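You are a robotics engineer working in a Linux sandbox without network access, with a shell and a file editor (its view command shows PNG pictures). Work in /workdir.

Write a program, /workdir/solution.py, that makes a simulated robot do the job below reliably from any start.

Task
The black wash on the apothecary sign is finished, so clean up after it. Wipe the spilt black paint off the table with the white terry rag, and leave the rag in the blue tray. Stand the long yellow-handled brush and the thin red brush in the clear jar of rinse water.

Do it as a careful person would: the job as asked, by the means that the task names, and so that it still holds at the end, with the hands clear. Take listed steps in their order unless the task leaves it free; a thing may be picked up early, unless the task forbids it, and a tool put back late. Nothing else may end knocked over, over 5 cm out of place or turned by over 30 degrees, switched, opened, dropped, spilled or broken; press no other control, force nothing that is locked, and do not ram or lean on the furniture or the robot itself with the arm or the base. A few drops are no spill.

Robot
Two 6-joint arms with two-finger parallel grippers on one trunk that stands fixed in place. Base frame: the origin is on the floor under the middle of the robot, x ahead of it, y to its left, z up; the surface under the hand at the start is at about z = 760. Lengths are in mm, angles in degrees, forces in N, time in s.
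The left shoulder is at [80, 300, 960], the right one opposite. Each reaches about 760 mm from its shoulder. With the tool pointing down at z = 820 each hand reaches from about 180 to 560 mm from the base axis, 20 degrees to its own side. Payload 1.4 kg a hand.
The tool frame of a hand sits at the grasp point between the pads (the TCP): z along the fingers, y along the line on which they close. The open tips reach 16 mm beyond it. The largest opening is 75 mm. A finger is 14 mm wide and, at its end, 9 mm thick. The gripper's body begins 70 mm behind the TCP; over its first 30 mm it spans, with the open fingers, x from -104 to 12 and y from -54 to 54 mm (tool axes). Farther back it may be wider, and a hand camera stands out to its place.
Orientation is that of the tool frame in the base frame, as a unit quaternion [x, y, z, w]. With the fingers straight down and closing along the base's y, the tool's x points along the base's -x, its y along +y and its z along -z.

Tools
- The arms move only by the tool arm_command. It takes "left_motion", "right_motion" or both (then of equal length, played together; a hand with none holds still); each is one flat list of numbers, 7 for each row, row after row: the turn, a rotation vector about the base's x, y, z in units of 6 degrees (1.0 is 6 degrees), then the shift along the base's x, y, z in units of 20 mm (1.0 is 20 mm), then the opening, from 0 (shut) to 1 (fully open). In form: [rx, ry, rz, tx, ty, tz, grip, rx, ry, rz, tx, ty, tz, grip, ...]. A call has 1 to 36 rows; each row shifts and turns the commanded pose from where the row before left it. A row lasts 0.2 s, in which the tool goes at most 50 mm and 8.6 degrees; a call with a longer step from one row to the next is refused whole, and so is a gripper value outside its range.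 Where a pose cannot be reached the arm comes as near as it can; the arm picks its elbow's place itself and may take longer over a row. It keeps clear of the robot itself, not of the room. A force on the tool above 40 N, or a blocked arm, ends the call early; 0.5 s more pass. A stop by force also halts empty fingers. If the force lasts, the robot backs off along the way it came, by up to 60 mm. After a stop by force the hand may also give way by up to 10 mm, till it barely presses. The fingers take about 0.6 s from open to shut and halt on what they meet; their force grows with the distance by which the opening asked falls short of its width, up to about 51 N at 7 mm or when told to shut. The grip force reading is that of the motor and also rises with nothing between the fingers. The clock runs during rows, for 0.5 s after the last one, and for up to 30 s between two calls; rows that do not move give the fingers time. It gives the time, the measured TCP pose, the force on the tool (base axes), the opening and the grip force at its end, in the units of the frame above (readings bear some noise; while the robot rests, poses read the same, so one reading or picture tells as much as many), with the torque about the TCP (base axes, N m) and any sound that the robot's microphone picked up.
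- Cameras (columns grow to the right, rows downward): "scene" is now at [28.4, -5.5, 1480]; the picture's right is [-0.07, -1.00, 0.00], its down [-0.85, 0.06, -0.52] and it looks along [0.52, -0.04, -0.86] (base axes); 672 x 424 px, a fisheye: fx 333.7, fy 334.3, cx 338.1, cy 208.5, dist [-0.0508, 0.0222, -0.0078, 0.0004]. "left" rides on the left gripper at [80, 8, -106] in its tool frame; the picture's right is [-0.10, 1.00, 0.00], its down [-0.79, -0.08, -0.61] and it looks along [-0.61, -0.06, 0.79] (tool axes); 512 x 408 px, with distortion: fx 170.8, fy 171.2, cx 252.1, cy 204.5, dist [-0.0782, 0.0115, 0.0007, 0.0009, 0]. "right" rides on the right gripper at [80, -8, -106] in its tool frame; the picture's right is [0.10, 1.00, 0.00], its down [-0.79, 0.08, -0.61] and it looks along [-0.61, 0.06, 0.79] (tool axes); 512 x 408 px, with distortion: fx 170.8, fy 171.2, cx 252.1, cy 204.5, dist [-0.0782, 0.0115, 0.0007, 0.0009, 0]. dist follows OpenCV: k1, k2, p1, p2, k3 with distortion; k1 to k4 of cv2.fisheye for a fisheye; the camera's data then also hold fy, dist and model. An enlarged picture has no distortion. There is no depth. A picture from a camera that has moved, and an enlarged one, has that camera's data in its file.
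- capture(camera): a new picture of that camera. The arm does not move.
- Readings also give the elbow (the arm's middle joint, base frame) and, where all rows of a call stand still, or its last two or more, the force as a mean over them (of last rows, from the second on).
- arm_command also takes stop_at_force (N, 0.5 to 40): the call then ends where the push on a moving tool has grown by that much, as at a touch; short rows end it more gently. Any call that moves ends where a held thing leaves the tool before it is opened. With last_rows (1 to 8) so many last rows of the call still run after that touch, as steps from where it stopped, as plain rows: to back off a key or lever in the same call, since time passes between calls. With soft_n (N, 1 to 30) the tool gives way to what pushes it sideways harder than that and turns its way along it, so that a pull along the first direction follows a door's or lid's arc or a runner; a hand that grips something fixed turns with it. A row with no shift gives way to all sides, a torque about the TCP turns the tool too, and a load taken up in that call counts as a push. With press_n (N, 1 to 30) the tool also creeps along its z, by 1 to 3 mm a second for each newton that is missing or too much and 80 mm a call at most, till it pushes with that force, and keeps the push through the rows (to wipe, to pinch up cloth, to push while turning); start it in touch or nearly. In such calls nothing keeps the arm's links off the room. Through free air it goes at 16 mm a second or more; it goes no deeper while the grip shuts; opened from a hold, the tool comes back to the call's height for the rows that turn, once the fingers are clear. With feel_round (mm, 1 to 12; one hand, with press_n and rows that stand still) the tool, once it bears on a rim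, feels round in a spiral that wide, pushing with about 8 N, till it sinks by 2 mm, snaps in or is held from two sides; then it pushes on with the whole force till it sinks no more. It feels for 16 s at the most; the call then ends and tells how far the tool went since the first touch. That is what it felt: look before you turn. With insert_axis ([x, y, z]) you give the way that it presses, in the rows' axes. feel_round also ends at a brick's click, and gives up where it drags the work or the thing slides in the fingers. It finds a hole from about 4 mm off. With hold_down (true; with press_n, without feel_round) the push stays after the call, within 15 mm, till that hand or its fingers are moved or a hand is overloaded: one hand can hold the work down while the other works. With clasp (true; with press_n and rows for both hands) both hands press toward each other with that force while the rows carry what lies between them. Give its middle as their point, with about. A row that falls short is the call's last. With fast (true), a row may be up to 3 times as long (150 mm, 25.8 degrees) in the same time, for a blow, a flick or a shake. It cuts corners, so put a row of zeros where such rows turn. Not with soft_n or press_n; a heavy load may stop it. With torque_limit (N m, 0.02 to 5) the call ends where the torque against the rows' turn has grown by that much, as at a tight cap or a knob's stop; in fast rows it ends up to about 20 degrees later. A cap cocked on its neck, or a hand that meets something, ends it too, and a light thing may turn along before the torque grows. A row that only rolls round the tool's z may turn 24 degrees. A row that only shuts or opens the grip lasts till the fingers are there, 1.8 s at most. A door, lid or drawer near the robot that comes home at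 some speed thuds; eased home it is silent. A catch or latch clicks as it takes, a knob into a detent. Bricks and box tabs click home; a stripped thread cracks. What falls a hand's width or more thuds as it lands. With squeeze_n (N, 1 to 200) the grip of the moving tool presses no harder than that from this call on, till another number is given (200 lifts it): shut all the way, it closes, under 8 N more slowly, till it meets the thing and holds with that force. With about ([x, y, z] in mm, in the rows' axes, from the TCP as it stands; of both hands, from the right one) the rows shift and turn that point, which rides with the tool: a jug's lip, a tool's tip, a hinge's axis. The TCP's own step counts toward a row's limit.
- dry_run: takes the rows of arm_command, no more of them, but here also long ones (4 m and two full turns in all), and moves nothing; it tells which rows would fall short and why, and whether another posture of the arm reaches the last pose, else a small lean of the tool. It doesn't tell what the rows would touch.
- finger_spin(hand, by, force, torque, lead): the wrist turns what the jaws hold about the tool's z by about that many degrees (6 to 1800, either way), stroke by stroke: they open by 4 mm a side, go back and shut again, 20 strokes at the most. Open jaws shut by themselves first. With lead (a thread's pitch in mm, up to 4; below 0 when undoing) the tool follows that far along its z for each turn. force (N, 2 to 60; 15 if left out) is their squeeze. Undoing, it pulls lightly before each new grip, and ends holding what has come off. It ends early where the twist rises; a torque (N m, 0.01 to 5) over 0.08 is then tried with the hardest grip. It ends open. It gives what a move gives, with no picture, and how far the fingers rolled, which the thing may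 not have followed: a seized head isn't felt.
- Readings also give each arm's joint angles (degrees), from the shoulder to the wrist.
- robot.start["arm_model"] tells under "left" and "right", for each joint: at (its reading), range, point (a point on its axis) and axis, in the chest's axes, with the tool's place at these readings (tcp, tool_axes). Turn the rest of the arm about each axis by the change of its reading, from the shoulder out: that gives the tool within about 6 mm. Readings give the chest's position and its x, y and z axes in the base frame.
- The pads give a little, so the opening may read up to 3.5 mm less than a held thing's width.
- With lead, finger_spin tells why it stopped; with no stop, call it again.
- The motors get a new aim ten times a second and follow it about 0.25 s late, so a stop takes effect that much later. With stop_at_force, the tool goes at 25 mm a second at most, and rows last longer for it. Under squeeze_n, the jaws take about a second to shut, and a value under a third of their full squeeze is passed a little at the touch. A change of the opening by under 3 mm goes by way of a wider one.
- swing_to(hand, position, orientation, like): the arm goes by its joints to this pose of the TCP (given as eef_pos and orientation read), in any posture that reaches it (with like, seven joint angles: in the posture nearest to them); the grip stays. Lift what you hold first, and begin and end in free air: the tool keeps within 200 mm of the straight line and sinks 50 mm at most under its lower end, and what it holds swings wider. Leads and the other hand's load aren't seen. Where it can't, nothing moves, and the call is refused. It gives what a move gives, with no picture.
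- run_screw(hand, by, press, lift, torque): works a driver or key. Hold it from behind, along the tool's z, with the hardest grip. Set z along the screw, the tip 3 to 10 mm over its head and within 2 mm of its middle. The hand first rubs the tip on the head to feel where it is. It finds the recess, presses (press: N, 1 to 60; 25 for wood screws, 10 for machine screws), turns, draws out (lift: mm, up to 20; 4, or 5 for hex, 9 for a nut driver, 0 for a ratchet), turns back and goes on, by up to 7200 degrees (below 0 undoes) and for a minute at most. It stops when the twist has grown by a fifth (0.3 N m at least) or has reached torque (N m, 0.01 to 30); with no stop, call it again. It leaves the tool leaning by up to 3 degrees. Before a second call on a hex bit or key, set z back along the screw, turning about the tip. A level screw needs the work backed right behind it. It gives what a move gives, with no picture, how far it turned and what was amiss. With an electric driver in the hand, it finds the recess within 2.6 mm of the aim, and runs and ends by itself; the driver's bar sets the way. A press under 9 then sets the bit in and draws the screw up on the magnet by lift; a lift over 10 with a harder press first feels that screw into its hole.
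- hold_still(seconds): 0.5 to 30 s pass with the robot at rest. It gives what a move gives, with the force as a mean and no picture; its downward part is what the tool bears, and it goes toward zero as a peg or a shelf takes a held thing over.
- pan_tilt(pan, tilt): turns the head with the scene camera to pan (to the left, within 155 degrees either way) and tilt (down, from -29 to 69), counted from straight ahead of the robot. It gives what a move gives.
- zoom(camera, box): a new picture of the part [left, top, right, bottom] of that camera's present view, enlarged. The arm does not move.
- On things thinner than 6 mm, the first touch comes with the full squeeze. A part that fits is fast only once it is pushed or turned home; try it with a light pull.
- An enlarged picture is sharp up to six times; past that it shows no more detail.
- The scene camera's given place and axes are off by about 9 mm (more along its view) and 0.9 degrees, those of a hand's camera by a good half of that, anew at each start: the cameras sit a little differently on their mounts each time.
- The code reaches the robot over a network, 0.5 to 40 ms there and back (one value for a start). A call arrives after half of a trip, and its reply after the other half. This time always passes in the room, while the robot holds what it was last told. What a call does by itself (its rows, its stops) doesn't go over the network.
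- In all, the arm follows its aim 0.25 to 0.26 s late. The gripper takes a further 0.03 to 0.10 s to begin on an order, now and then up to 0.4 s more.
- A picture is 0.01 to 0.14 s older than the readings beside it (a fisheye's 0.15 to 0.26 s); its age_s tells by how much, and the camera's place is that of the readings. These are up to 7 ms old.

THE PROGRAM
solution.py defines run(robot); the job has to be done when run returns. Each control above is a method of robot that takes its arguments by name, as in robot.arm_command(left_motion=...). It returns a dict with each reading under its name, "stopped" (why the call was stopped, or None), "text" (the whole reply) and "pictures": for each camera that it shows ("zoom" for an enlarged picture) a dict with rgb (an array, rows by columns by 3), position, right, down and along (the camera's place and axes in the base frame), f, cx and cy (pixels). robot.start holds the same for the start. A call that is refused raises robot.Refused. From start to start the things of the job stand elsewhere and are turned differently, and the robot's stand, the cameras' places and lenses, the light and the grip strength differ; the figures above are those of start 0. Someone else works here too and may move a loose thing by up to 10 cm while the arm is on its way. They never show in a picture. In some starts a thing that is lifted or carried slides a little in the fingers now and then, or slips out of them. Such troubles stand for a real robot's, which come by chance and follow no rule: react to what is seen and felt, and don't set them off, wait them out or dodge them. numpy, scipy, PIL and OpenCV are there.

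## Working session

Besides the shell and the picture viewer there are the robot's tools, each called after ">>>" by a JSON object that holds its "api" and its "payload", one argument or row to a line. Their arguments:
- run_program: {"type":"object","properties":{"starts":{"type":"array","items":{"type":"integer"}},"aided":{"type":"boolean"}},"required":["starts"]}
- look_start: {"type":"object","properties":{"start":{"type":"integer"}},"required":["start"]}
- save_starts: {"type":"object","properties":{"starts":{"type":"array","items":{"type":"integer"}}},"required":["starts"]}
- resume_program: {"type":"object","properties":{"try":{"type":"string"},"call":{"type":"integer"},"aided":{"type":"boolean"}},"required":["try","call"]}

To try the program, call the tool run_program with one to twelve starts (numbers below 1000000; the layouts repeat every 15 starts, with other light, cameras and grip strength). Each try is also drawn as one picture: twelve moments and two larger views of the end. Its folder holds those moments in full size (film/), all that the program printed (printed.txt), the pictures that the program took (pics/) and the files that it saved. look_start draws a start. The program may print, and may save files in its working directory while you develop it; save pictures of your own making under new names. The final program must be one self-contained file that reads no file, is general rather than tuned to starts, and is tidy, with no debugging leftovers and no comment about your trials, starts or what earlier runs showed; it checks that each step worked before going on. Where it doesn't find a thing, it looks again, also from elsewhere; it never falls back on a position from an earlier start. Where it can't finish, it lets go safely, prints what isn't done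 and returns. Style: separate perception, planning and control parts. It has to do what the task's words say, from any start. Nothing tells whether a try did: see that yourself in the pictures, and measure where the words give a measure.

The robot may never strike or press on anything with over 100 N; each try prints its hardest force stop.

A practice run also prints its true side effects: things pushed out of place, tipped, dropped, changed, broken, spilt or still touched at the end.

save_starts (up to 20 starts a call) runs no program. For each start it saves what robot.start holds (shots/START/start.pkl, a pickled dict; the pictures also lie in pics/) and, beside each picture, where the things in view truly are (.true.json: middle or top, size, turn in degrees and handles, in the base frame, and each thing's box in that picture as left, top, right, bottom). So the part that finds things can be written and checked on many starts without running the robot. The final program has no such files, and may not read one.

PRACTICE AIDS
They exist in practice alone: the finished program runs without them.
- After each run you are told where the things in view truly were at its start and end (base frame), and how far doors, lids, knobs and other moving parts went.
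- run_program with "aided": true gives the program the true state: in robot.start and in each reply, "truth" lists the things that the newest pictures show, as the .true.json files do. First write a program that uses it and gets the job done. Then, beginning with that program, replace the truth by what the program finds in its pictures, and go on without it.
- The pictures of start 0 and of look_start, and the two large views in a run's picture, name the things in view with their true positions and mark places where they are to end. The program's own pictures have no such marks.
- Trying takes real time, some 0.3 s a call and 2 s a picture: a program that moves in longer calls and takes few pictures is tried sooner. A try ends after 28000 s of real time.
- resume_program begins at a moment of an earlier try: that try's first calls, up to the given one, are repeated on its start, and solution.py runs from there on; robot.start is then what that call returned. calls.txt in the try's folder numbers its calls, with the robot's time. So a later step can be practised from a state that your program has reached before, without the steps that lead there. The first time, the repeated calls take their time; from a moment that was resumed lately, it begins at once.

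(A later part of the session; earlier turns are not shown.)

```bash
cd /workdir && cat parts/p5_job*
```

```text
# ======================================================================================
# The job: keeping track of the table
# ======================================================================================

WORK_MIDDLE, WORK_HALF = np.array([470.0, 20.0]), np.array([350.0, 680.0])
HEAD_TURNS = [(0.0, 58.0), (16.0, 48.0), (-16.0, 52.0)]
SURE_MATCH = 0.925


class Lookout:
    """Keeps what is known of the table up to date."""

    def __init__(self, robot, arms, table):
        self.arms, self.table, self.eyes = arms, table, Eyes(robot, arms)
        self.reference = self.first_ground = self.rag_left_at = None
        self.lifted, self.alarms, self.glimpses = [], {}, {}
        self.eyes.turn_head(*HEAD_TURNS[0])

    def step_aside(self, arm, places, radius):
        """Move an arm that holds something out of the view of these places."""
        sight = np.concatenate([place + radius * heading(np.arange(0, 360, 60.0)) for place in places])
        arm.travel(self.table, plan_wait(self.table, arm.hand, arm.joints, arm.width, arm.load, sight))

    def clear_view(self):
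        table = self.table
        for arm in self.arms:
            if arm.held is not None:
                places = [table.jar, table.tray.middle if table.tray and arm.held == "rag" else None]
                self.step_aside(arm, [on_table(WORK_MIDDLE) if p is None else p for p in places], 80)
            else:
                arm.park(table)

    def locate_jar(self, pictures):
        """Find the jar and the brushes that stand in it; nothing changes where it isn't seen."""
        table = self.table
        for guess in jar_guesses(pictures, WORK_MIDDLE, WORK_HALF):
            view = self.eyes.close_up([guess, guess + JAR_HEIGHT * UP], 40)
            jar = fit_jar(view, guess)
            if jar is not None:
                table.standing = {b: s._replace(tip=s.tip + jar - table.jar) for b, s in table.standing.items()}
                table.jar = jar
                self.look_into_jar(view, BRUSHES)
                return

    def look_into_jar(self, picture, brushes):
        for brush in brushes:
            if brush in self.lifted and all(arm.held is not brush for arm in self.arms):
                if stick := find_standing_brush(picture, brush, self.table.jar):
                    self.table.standing[brush] = stick

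    def take_stock(self, pictures):
        """Find in the pictures whatever isn't known yet."""
        table, area, held = self.table, (pictures, WORK_MIDDLE, WORK_HALF), [arm.held for arm in self.arms]
        unknown = [brush for brush in BRUSHES if not table.knows(brush) and brush not in held]
        if table.jar is None:
            self.locate_jar(pictures)
        else:
            for picture in pictures:
                self.look_into_jar(picture, unknown)
        table.tray = table.tray or find_tray(*area)
        table.spill = table.spill or find_spill(*area, table.jar)
        if table.rag is None and "rag" not in held:
            table.rag = table.tray and find_rag_at_tray(pictures, table.tray, table.jar)
            table.rag = table.rag or find_rag(*area, table.jar, self.rag_left_at, self.first_ground)
        for brush in unknown:
            lying, standing = find_lying_brush(*area, brush), table.standing.get(brush)
            if lying and lying.match > max(standing.match if standing else 0, SURE_MATCH):
                table.lying[brush] = lying
                table.standing.pop(brush, None)
            elif lying:
                self.glimpses.setdefault(brush, lying)

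    def survey(self):
        """Look over the whole table afresh."""
        table = self.table
        self.clear_view()
        table.forget()
        self.glimpses.clear()
        pictures = self.eyes.table_views()
        self.reference, table.eye = self.eyes.view, self.eyes.view.eye
        self.take_stock(pictures)
        flat = [brush_points(*item) for item in table.lying.items()] + [p.points for p in (table.spill, table.rag) if p]
        table.ground = map_ground(pictures, WORK_MIDDLE, WORK_HALF, table.jar, np.concatenate(flat + [np.zeros((0, 3))]))
        self.first_ground = self.first_ground or table.ground

    def other_views(self):
        """Pictures of the table with the head turned, and then from the free hands."""
        for head_turn in HEAD_TURNS[1:]:
            self.eyes.turn_head(*head_turn)
            yield self.eyes.table_views()
        for arm in self.arms:
            for q in plan_lookouts(self.table, arm.hand) if all(a.held is None for a in self.arms) else ():
                arm.travel(self.table, q)
                pictures = [self.eyes.hand_view(arm)]
                arm.park(self.table)
                yield pictures

    def require(self, *things):
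        """Make sure that the things are known: look from elsewhere, and at last settle for a doubtful glimpse."""
        table = self.table
        if all(map(table.knows, things)):
            return
        try:
            for pictures in self.other_views():
                self.take_stock(pictures)
                if all(map(table.knows, things)):
                    return
        finally:
            self.eyes.turn_head(*HEAD_TURNS[0])
            self.reference = self.eyes.overview()
        for thing in (thing for thing in things if not table.knows(thing)):
            if thing not in self.glimpses:
                raise NotFound(f"the {thing} isn't to be seen")
            table.lying[thing] = self.glimpses[thing]

    def expect_unmoved(self, *things):
        """Compare with the last survey; an alarm isn't raised twice over a thing that proved to be in its place."""
        view = self.eyes.overview()
        for thing in filter(self.table.knows, things):
            points = outline(self.table, thing)
            proved = np.linalg.norm(points.mean(0) - self.alarms.get(thing, np.inf)) < 5
            if not proved and has_moved(self.reference, view, points):
                self.alarms[thing] = points.mean(0)
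                raise Setback(f"the {thing} has moved")

    def look_at_hold(self, arm):
        points = np.r_[brush_points(arm.held, in_base_frame(arm.in_hand, arm.pose)), [self.table.jar]]
        return find_carried_brush(self.eyes.close_up(points, 30, loads=False), arm.held, arm.in_hand, arm.pose)

    def look_at_spill(self, arm):
        spill = self.table.spill
        self.step_aside(arm, [spill.middle], 55)
        return find_residue(self.eyes.close_up(spill.points, 35), spill)


# ======================================================================================
# The job: its steps
# ======================================================================================

TRIES_PER_STEP, MOST_ROUNDS, CLOSING_ROUNDS = 7, 36, 4

Step = namedtuple("Step", "words thing is_done do")


class Job:
    def __init__(self, robot):
        self.robot, self.table = robot, Table()
        self.arms = {hand: Arm(robot, hand) for hand in HANDS}
        self.lookout = Lookout(robot, list(self.arms.values()), self.table)
        self.wiped, self.missed_pinches, self.stowings = False, 0, 0
        self.residue = self.last_stroke = self.last_hover = None
        self.steps = [Step("wipe the spilt paint off the table", "rag", lambda: self.wiped, self.wipe),
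                      Step("leave the rag in the tray", "rag", self.is_stowed, self.stow_rag)]
        self.steps += [Step(f"stand the {brush} in the jar", brush, partial(self.is_standing, brush),
                            partial(self.put_in_jar, brush)) for brush in BRUSHES]

    def is_stowed(self):
        """The oftener the rag has been set in the tray, the less neatly it need lie there."""
        leeway = 5.0 * max(self.stowings - 1, 0)
        return self.busy_arm("rag") is None and is_in_tray(self.table.rag, self.table.tray, leeway)

    def is_standing(self, brush):
        return brush in self.table.standing

    def busy_arm(self, thing=None):
        return next((arm for arm in self.arms.values() if arm.held is not None and thing in (None, arm.held)), None)

    def work(self):
        """Take the first unfinished step, over and over, till each is done or has had its tries."""
        tries, in_doubt, put_down = Counter(), True, False
        for rounds_left in range(MOST_ROUNDS, 0, -1):
            try:
                if in_doubt:
                    self.recover()
                if in_doubt or self.busy_arm() is None:
                    self.lookout.survey()
                in_doubt, arm = False, self.busy_arm()
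                steps = [step for step in self.steps if not step.is_done() and tries[step.words] < TRIES_PER_STEP]
                step = steps[0] if steps and rounds_left > CLOSING_ROUNDS else None
                if arm is not None and (put_down or step is None or step.thing != arm.held):
                    self.lay_down(arm)
                elif step is None:
                    return
                else:
                    tries[step.words] += 1
                    step.do()
                put_down = False
            except (Setback, self.robot.Refused) as trouble:
                print(f"Looking again: {trouble}")
                in_doubt, put_down = True, isinstance(trouble, NotFound)

    def recover(self):
        """Back out into free air, and see where the jar is before going any farther."""
        if self.last_hover is not None:
            self.table.mishaps.append(self.last_hover)
            self.last_hover = None
        for arm in self.arms.values():
            if arm.last_held == "rag":
                self.lookout.rag_left_at, arm.last_held = arm.pose.p, arm.held
            arm.back_out()
        self.lookout.locate_jar(self.lookout.eyes.table_views())

    def approach(self, move, opening=None):
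        if move.cost == np.inf:
            raise NotFound("no hand can get there")
        arm = self.arms[move.hand]
        if opening is not None:
            arm.opening = opening
        self.last_hover = (move.hand, inverse(move.hand, move.hover))
        arm.travel(self.table, self.last_hover[1])
        arm.way_out = move.hover
        return arm

    def lay_down(self, arm, move=None):
        """Lay what the hand holds on the bare table."""
        if arm.held == "rag":
            move = plan_wipe(self.table, arm.hand, self.table.spill, None)[0]
            self.lookout.rag_left_at = self.table.spill.middle
        elif move is None:
            move = plan_lay(self.table, arm.hand, arm.held, arm.in_hand, resting_places(self.table, arm.held))
        self.approach(move)
        self.lookout.expect_unmoved("jar", "tray")
        arm.glide(shifted(move.pose, 25 * UP), mm=10.0)
        arm.touch_down(move.pose)
        arm.let_go(BRUSH_OPENING)
        arm.back_out()

    # ---------------------------------------------------------------- the rag

    def take_rag(self):
        self.lookout.require("rag")
        move = min((plan_pinch(self.table, hand) for hand in HANDS), key=lambda option: option.cost)
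        arm = self.approach(move, RAG_OPENING)
        self.lookout.expect_unmoved("rag", "jar")
        arm.glide(shifted(move.pose, 30 * UP))
        self.missed_pinches += 1
        arm.lower(move.pose, 16, patience=1 + self.missed_pinches)
        arm.in_hand = rag_in_hand(self.table.rag, move.pose)
        arm.grip("rag", 45.0)
        self.missed_pinches, self.table.rag = 0, None
        arm.back_out()
        return arm

    def wipe(self):
        """One round of strokes over what is left of the paint, and a look at the result."""
        self.lookout.require("jar", "spill")
        arm = self.busy_arm("rag") or self.take_rag()
        move, strokes = plan_wipe(self.table, arm.hand, self.residue or self.table.spill, self.last_stroke)
        self.approach(move)
        self.lookout.expect_unmoved("jar", "tray")
        arm.glide(shifted(move.pose, 30 * UP))
        arm.lower(move.pose, 18, patience=2)
        pressed, self.last_stroke = arm.aim, unit(strokes[1] - strokes[0])
        arm.glide(*[shifted(pressed, stroke) for stroke in strokes], pressed, mm=12.0)
        arm.back_out()
        self.residue = self.lookout.look_at_spill(arm)
        self.wiped = self.residue is None

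    def stow_rag(self):
        self.lookout.require("jar", "tray")
        if self.is_stowed():
            return
        arm = self.busy_arm("rag") or self.take_rag()
        move = plan_stow(self.table, arm.hand, arm.in_hand)
        self.approach(move)
        self.lookout.expect_unmoved("jar", "tray")
        arm.reach(shifted(move.pose, 45 * UP), mm=10.0)
        arm.lower(move.pose, 0)
        arm.let_go(RAG_RELEASE)
        self.stowings += 1
        self.lookout.rag_left_at = arm.pose.p
        arm.back_out()

    # ---------------------------------------------------------------- the brushes

    def put_in_jar(self, brush):
        arm, relay = self.busy_arm(brush), None
        self.lookout.require("jar", *([brush] if arm is None else []))
        if self.is_standing(brush):
            return
        if arm is None:
            move, relay = plan_brush(self.table, brush, self.table.lying[brush])
            arm = self.take_brush(brush, move)
        if relay is None:
            self.stand_brush(arm)
        else:
            self.lay_down(arm, relay)

    def take_brush(self, brush, move):
        stick = self.table.lying[brush]
        arm = self.approach(move, BRUSH_OPENING)
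        self.lookout.expect_unmoved(brush, "jar")
        place = stick.tip + dot(move.pose.p - stick.tip, stick.pointing) * stick.pointing
        handle = find_handle(self.lookout.eyes.hand_view(arm), brush, stick, place)
        if handle is None:
            raise Setback(f"the {brush} isn't under the hand")
        swivel = turn(UP, azimuth(handle[1]) - azimuth(stick.pointing))
        grasp = Pose(handle[0] + swivel @ (move.pose.p - place), swivel @ move.pose.R)
        arm.way_out = shifted(backed_off(grasp, 55), 20 * UP)
        arm.glide(shifted(grasp, 35 * UP), shifted(grasp, 20 * UP))
        arm.touch_down(grasp)
        arm.in_hand = in_tool_frame(stick, move.pose)
        arm.grip(brush, 16.0, sink=BRUSH_OPENING / 2 * abs(grasp.R[2, 1]))
        del self.table.lying[brush]
        self.lookout.lifted.append(brush)
        arm.back_out()
        return arm

    def hold_over_jar(self, arm):
        """Bring the brush upright over the jar, see how it is held, and return the Move that stands it inside."""
        brush = arm.held
        move = plan_stand(self.table, arm.hand, brush, arm.in_hand)
        for _ in range(3):
            self.approach(move)
            held = self.lookout.look_at_hold(arm)
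            if held is None:
                raise NotFound(f"the {brush} isn't seen in the hand")
            arm.in_hand = held
            move = plan_stand(self.table, arm.hand, brush, held, arm.pose)
            if move.cost < np.inf and apart(arm.pose, move.hover, 60.0, 20.0) < 1:
                return move
        raise NotFound(f"the {brush} doesn't keep still in the hand")

    def stand_brush(self, arm):
        brush, jar = arm.held, self.table.jar
        move = self.hold_over_jar(arm)
        self.lookout.expect_unmoved("jar")
        arm.way_out = move.hover
        arm.reach(move.hover)
        arm.glide(between(move.hover, move.pose, 0.4), mm=10.0)
        self.lookout.expect_unmoved("jar")
        held = self.lookout.look_at_hold(arm) or arm.in_hand
        if np.linalg.norm((in_base_frame(held, arm.pose).tip - jar)[:2]) > JAR_RIM_RADIUS - 4:
            arm.in_hand = held
            raise Setback(f"the {brush} has missed the jar's mouth")
        arm.reach(between(move.hover, move.pose, 0.8), mm=10.0)
        arm.lower(move.pose, 0)
        arm.let_go(brush.release)
        self.table.standing[brush] = in_base_frame(arm.in_hand, move.pose)
        arm.way_out = plan_withdrawal(arm.aim)
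        arm.back_out()


def run(robot):
    job = Job(robot)
    job.work()
    undone = [step.words for step in job.steps if not step.is_done()]
    print("Not done: " + "; ".join(undone) + "." if undone else "All done.")
```

```bash
cd /workdir && cat parts/p4_control* parts/p2c_checks*
```

```text
# ======================================================================================
# Control: moving the arms and taking pictures
# ======================================================================================

EMPTY_WIDTH = 1.2


class Setback(Exception):
    """Something went other than planned, so it is time to look again."""


class NotFound(Setback):
    """A thing or a way wasn't found; that goes better with the hands empty."""


def between(a, b, share):
    twist = rotation_vector(b.R @ a.R.T)
    return Pose(a.p + share * (b.p - a.p), turn(twist, share * np.linalg.norm(twist)) @ a.R)


def apart(a, b, mm, degrees):
    """The distance between two poses, in steps of so many millimetres or degrees."""
    return max(np.linalg.norm(b.p - a.p) / mm, np.linalg.norm(rotation_vector(b.R @ a.R.T)) / degrees)


class Arm:
    """One arm.

    aim is the pose it was last told, and pose is where its soft joints have got to. held is what the hand
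    holds, and in_hand where that is in the tool frame. way_out is the pose in free air to back out to.
    """

    ROWS_PER_CALL = 36

    def __init__(self, robot, hand):
        self.robot, self.hand = robot, hand
        self.note(robot.start)
        self.aim, self.opening = self.pose, min(self.width, FULL_OPENING)
        self.held = self.in_hand = self.last_held = None
        self.way_out = forward(hand, self.joints - [0, 12, 0, 0, 0, 0])

    def note(self, reply):
        position, orientation = reply[f"{self.hand}_eef_pos"], reply[f"{self.hand}_orientation"]
        self.pose = Pose(np.array(position, float), Rotation.from_quat(orientation).as_matrix())
        self.width = reply[f"{self.hand}_gripper_width"]

    @property
    def joints(self):
        return inverse(self.hand, self.pose, stretch=True)

    @property
    def load(self):
        if self.held is None:
            return None
        return RAG_LOAD if self.held == "rag" else brush_load(self.held, self.in_hand)

    def follow(self, poses):
        """Play one row for each pose."""
        for first in range(0, len(poses), self.ROWS_PER_CALL):
            rows, aim = [], self.aim
            for pose in poses[first:first + self.ROWS_PER_CALL]:
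                rows += [*rotation_vector(pose.R @ aim.R.T) / 6, *(pose.p - aim.p) / 20, self.opening / FULL_OPENING]
                aim = pose
            reply = self.robot.arm_command(**{f"{self.hand}_motion": [float(value) for value in rows]})
            self.note(reply)
            self.aim = self.pose if reply["stopped"] else aim
            if self.held is not None and self.width < EMPTY_WIDTH:
                lost, self.held = self.held, None
                raise Setback(f"the {lost} slipped out of the {self.hand} hand")
            if reply["stopped"]:
                raise Setback(reply["stopped"])

    def glide(self, *corners, mm=15.0):
        """Straight lines through the poses, at so many millimetres a row."""
        poses = [self.aim]
        for corner in corners:
            start, count = poses[-1], int(apart(poses[-1], corner, mm, 5.0)) + 1
            poses += [between(start, corner, (i + 1) / count) for i in range(count)]
        self.follow(poses[1:])

    def travel(self, table, goal, slack=18.0):
        """Go to these joint angles by a route that keeps clear of everything.

        Ending farther off than the joints' slack explains means that rows fell short, so the aim is set anew.
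        """
        start = inverse(self.hand, self.aim, stretch=True)
        route = plan_route(table, self.hand, start, goal, max(self.opening, self.width), self.load)
        if route is None:
            raise Setback(f"there is no clear way for the {self.hand} arm")
        self.way_out = None
        mm, degrees = (40.0, 7.5) if self.held is None else (28.0, 6.0)
        poses = []
        for a, b in zip(route, route[1:]):
            fine = forward(self.hand, np.linspace(a, b, 21))
            pace = max(apart(Pose(*u), Pose(*v), mm, degrees) for u, v in zip(zip(*fine), list(zip(*fine))[1:]))
            count = int(max(20 * pace, np.abs(b - a).max() / degrees)) + 1
            poses += [Pose(*pose) for pose in zip(*forward(self.hand, np.linspace(a, b, count + 1)[1:]))]
        self.follow(poses + poses[-1:])
        if apart(self.pose, self.aim, slack, slack / 3) > 1:
            self.aim = self.pose
            self.glide(poses[-1])

    def park(self, table):
        if np.abs(self.joints - parked(self.hand)).max() > 8:
            self.travel(table, parked(self.hand), slack=7.0)

    def corrected(self, target, gain=1.0):
        """The aim that makes up for how far the hand is from the target."""
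        twist = rotation_vector(target.R @ self.pose.R.T)
        return Pose(self.aim.p + gain * (target.p - self.pose.p), turn(twist, gain * np.linalg.norm(twist)) @ self.aim.R)

    def reach(self, target, mm=15.0):
        """Go straight to the target, and make up for the joints' give, except in height."""
        self.glide(target, mm=mm)
        for _ in range(2):
            level = Pose(np.r_[target.p[:2], self.pose.p[2]], target.R)
            if apart(self.pose, level, 4.0, 2.5) > 1:
                self.glide(self.corrected(level))

    def lower(self, target, beyond, patience=1):
        """Sink toward the target, and up to so far beyond it, till so many steps in a row find the hand held up."""
        step, stalls = 7.0, 0
        while self.pose.p[2] > target.p[2] - beyond + 2 and stalls < patience and self.pose.p[2] - self.aim.p[2] < 40:
            height = self.pose.p[2]
            aim = self.corrected(Pose(np.r_[target.p[:2], height], target.R), 0.5)
            self.follow([shifted(aim, -step * UP)])
            stalls = stalls + 1 if height - self.pose.p[2] < 0.4 * step else 0

    def touch_down(self, target):
        """Set the fingertips on the table, and take the push off them so that they can slide on it."""
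        self.lower(target, 16)
        if self.pose.p[2] > target.p[2] + 7:
            self.lower(target, 16)
        self.follow([shifted(self.aim, 6 * UP)])

    def grip(self, thing, widest, sink=0.0):
        """Shut the fingers, sinking meanwhile; they open again unless they meet something as thin as the thing."""
        before, self.opening = self.opening, 0.0
        try:
            self.follow([shifted(self.aim, -share * sink * UP) for share in (0.5, 1, 1, 1, 1)])
            if not EMPTY_WIDTH < self.width < widest:
                raise Setback(f"the fingers missed the {thing}")
        except Setback:
            self.let_go(before)
            raise
        self.held = self.last_held = thing

    def let_go(self, opening):
        self.held = self.last_held = None
        self.opening = opening
        self.follow([self.aim] * 4)

    def back_out(self):
        """Rise off whatever the hand touches, and go straight to the way out."""
        if self.way_out is not None:
            goal, self.way_out = self.way_out, None
            rise = np.clip(goal.p[2] - self.aim.p[2], 0, max(self.pose.p[2] - self.aim.p[2], 0) + 20)
            self.glide(*([shifted(self.aim, rise * UP)] if self.pose.p[2] < TABLE_Z + 80 else []), goal, mm=10.0)


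class Eyes:
    """Pictures in which the parts that the robot hides are marked."""

    def __init__(self, robot, arms):
        self.robot, self.arms, self.view = robot, arms, None

    def hide_arms(self, picture, loads=True, but=None):
        for arm in self.arms:
            if arm is not but:
                centres, radii = arm_balls(arm.hand, arm.joints, arm.width, arm.load if loads else None)
                picture.hide_balls(centres, radii + 10)
            if arm.held == "rag":
                picture.hide_balls([arm.pose.p - 40 * UP], [85.0])
        return picture

    def turn_head(self, pan, tilt):
        self.robot.pan_tilt(pan=pan, tilt=tilt)
        self.robot.hold_still(seconds=0.5)

    def overview(self):
        self.view = self.hide_arms(Picture(self.robot.capture(camera="scene")["pictures"]["scene"]))
        return self.view

    def close_up(self, points, border, loads=True):
        """An enlarged picture of the points and of so many pixels round them."""
        uv = self.view.project(np.asarray(points))
        side = min(np.ptp(uv, axis=0).max() + 2 * border, self.view.size.min())
        corner = np.clip((uv.min(0) + uv.max(0) - side) / 2, 0, self.view.size - side)
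        box = [int(value) for value in (*corner, *(corner + side))]
        return self.hide_arms(Picture(self.robot.zoom(camera="scene", box=box)["pictures"]["zoom"]), loads)

    def table_views(self):
        """Enlarged pictures of the table's left and right half."""
        self.overview()
        corners = np.array([on_table((x, y)) for x in (200, 760) for y in (-40, 600)])
        return [self.close_up(corners * [1, side, 1], 10) for side in (1, -1)]

    def hand_view(self, arm):
        picture = Picture(self.robot.capture(camera=arm.hand)["pictures"][arm.hand])
        for side in (1, -1):
            tip = [(x, side * (arm.width / 2 + y), FINGER_TIP + 3) for x in (-12, 11) for y in (-4, 13)]
            root = [(x, side * (arm.width / 2 + y), -75) for x in (-80, 14) for y in (-4, 26)]
            picture.hide(arm.pose.p + np.array(tip + root) @ arm.pose.R.T, 2)
        body = np.array(list(product((-104, 16), (-58, 58), (-66, -100))))
        picture.hide(arm.pose.p + body @ arm.pose.R.T, 2)
        return self.hide_arms(picture, but=arm)


# ======================================================================================
# Perception: checking on things whose place is roughly known
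# ======================================================================================

def outline(table, name):
    """Points whose hull covers a thing that the table is known to bear."""
    ring = heading(np.arange(0, 360, 30.0))
    if name == "jar":
        return table.jar + np.concatenate([JAR_RADIUS * ring, JAR_RIM_RADIUS * ring + JAR_HEIGHT * UP])
    if name == "tray":
        along, across = TRAY_HALF[:, None] * [table.tray.axis, np.cross(UP, table.tray.axis)]
        return table.tray.middle + [a * along + b * across + h * UP for a, b, h in product((-1, 1), (-1, 1), (0, 25))]
    if name == "rag":
        return table.rag.points
    return brush_points(name, table.lying[name])


def has_moved(before, after, points):
    """Whether two pictures from one place differ where the points lie; False where the robot hides them."""
    region = np.zeros(before.seen.shape, np.uint8)
    cv2.fillConvexPoly(region, cv2.convexHull(before.project(points).astype(np.int32)), 1)
    region = (cv2.dilate(region, disc(3)) & cv2.erode(before.seen & after.seen, disc(3))) > 0
    logs = [np.log(picture.rgb.astype(np.float32) + 12) for picture in (before, after)]
    old, new = (np.clip(blur(log, 0.8) - blur(log, 2.5), -0.1, 0.1)[region] for log in logs)
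    return np.sum((old - new) ** 2) > 0.5 * (np.sum(old ** 2) + np.sum(new ** 2)) + 2e-4 * old.size + 0.1


def find_handle(picture, brush, expected, place):
    """A point well on the lying brush's handle near the place, and its direction, in a hand camera's picture."""
    chart = Chart([picture], place, 130, 1.0)
    paint = brush.handle(chart) * chart.seen * chart.near(brush_points(brush, expected)[2:], 42)
    thin = paint - chart.morph(paint, cv2.MORPH_OPEN, 11)
    along = np.arange(-125, 126)
    for middle, way in strongest_lines(chart, thin, 130, 2):
        way = way * np.sign(dot(way, expected.pointing))
        nearest = middle + dot(place - middle, way) * way
        line = nearest + along[:, None] * way
        painted = chart.read(thin, line) > 0.4
        if dot(way, expected.pointing) > 0.94 and painted.sum() > 35:
            stretch = along[painted | (chart.read(chart.seen, line) < 0.9)]
            slide = np.clip(0, stretch.min() + 18, stretch.max() - 18)
            return (nearest + slide * way, way) if abs(slide) < 25 else None
    return None


def find_carried_brush(picture, brush, held, pose):
    """The brush in the tool frame as the picture shows it, given how it was thought to be held."""
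    expected = in_base_frame(held, pose)
    across = unit(np.cross(expected.pointing, expected.tip - picture.eye))
    middle = expected.tip - 0.45 * brush.length * expected.pointing
    chart = Chart([picture], middle, (0.5 * brush.length + 60, 130), 1.0, (expected.pointing, across))
    seen = find_stick(chart, brush, scales=np.arange(0.6, 1.41, 0.025), least=0.8, pointing=expected.pointing)
    if seen is None:
        return None
    from_tip = np.array([[0.3], [0.7]]) * brush.length
    rays = unit(seen.tip - seen.scale * from_tip * seen.pointing - picture.eye)
    hold = dot(held.tip, held.pointing)

    def varied(change):
        pointing = Rotation.from_rotvec(np.radians(change[:3])).apply(held.pointing)
        tip = held.tip - hold * held.pointing + change[3:6] + (hold + change[6]) * pointing
        return Stick(tip, pointing, 1.0, seen.match)

    # One view leaves the depth open: a brush most likely pivots about the closing line or slides lengthwise.
    def misfit(change):
        stick = in_base_frame(varied(change), pose)
        off_ray = np.cross(stick.tip - from_tip * stick.pointing - picture.eye, rays)
        return np.r_[off_ray.ravel() / 2.0, change / [3, 9, 3, 9, 9, 9, 12]]

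    fit = least_squares(misfit, np.zeros(7))
    return varied(fit.x) if fit.cost < 25 else None


def find_standing_brush(picture, brush, jar):
    """The brush with its tip on the jar's floor and its shaft on the rim, if it is seen so."""
    colour = namedtuple("Colour", "shade red blue")(*np.moveaxis(picture.relative_colour(), -1, 0))
    pixels_per_mm = picture.focal[0] / max(picture.depth(jar), 100.0)
    marks = blur(brush.handle(colour), 1.5 * pixels_per_mm)
    in_front = blur(sum(other.handle(colour) for other in BRUSHES if other is not brush), pixels_per_mm) > 0.5
    visible = (picture.seen & (~in_front | (marks > 0.3))).astype(np.uint8)
    x, y, bearing = combinations(np.arange(-48, 49, 6), np.arange(-48, 49, 6), np.arange(0, 360, 4))
    inside = np.hypot(x, y) < 50
    feet = jar + np.c_[x, y, np.full(len(x), JAR_FLOOR)][inside]
    pointing = unit(feet - jar - JAR_HEIGHT * UP - (JAR_RIM_RADIUS - 6) * heading(bearing[inside]))
    from_tip = np.arange(40, brush.length + 45, 4.0)
    expected = sum(((from_tip > a) & (from_tip < b)) for a, b, _, _ in brush.bands).astype(float)
    uv = picture.project(feet[:, None] - from_tip[:, None] * pointing[:, None]).astype(np.float32)
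    seen = cv2.remap(visible, uv, None, cv2.INTER_NEAREST)
    found = cv2.remap(marks, uv, None, cv2.INTER_LINEAR) * seen
    match = found @ expected / np.sqrt((seen @ expected + 1e-6) * np.sum(found ** 2, 1) + 1e-6)
    match *= ramp(found @ expected / expected.sum(), 0.05, 0.4) ** 0.25
    i = np.argmax(match)
    return Stick(feet[i], pointing[i], 1.0, match[i]) if match[i] > 0.75 else None


def find_residue(picture, spill):
    """The parts on and round the spill that aren't seen to be clean table; None if there are none."""
    chart = Chart([picture], spill.middle, 130, 1.0)
    shade = chart.smooth(chart.shade, 1.5)
    darkness = chart.smooth(chart.morph(shade, cv2.MORPH_CLOSE, 36), 6) - shade
    grey = (np.abs(chart.smooth(chart.warmth, 1.5)) < 0.1) & chart.seen
    smears = (darkness > 0.06) & grey & chart.near(spill.points, 14)
    stains = chart.patches(smears | (~chart.bare() & chart.near(spill.points, 2)), 25)
    return as_patch(chart, np.any(stains, axis=0)) if stains else None


def is_in_tray(rag, tray, leeway):
    """Whether the rag lies well inside the tray's walls."""
    if rag is None or tray is None:
        return False
    return max(beyond_walls(tray, rag.middle) + 37, np.percentile(beyond_walls(tray, rag.points), 96) - 3) < leeway
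```

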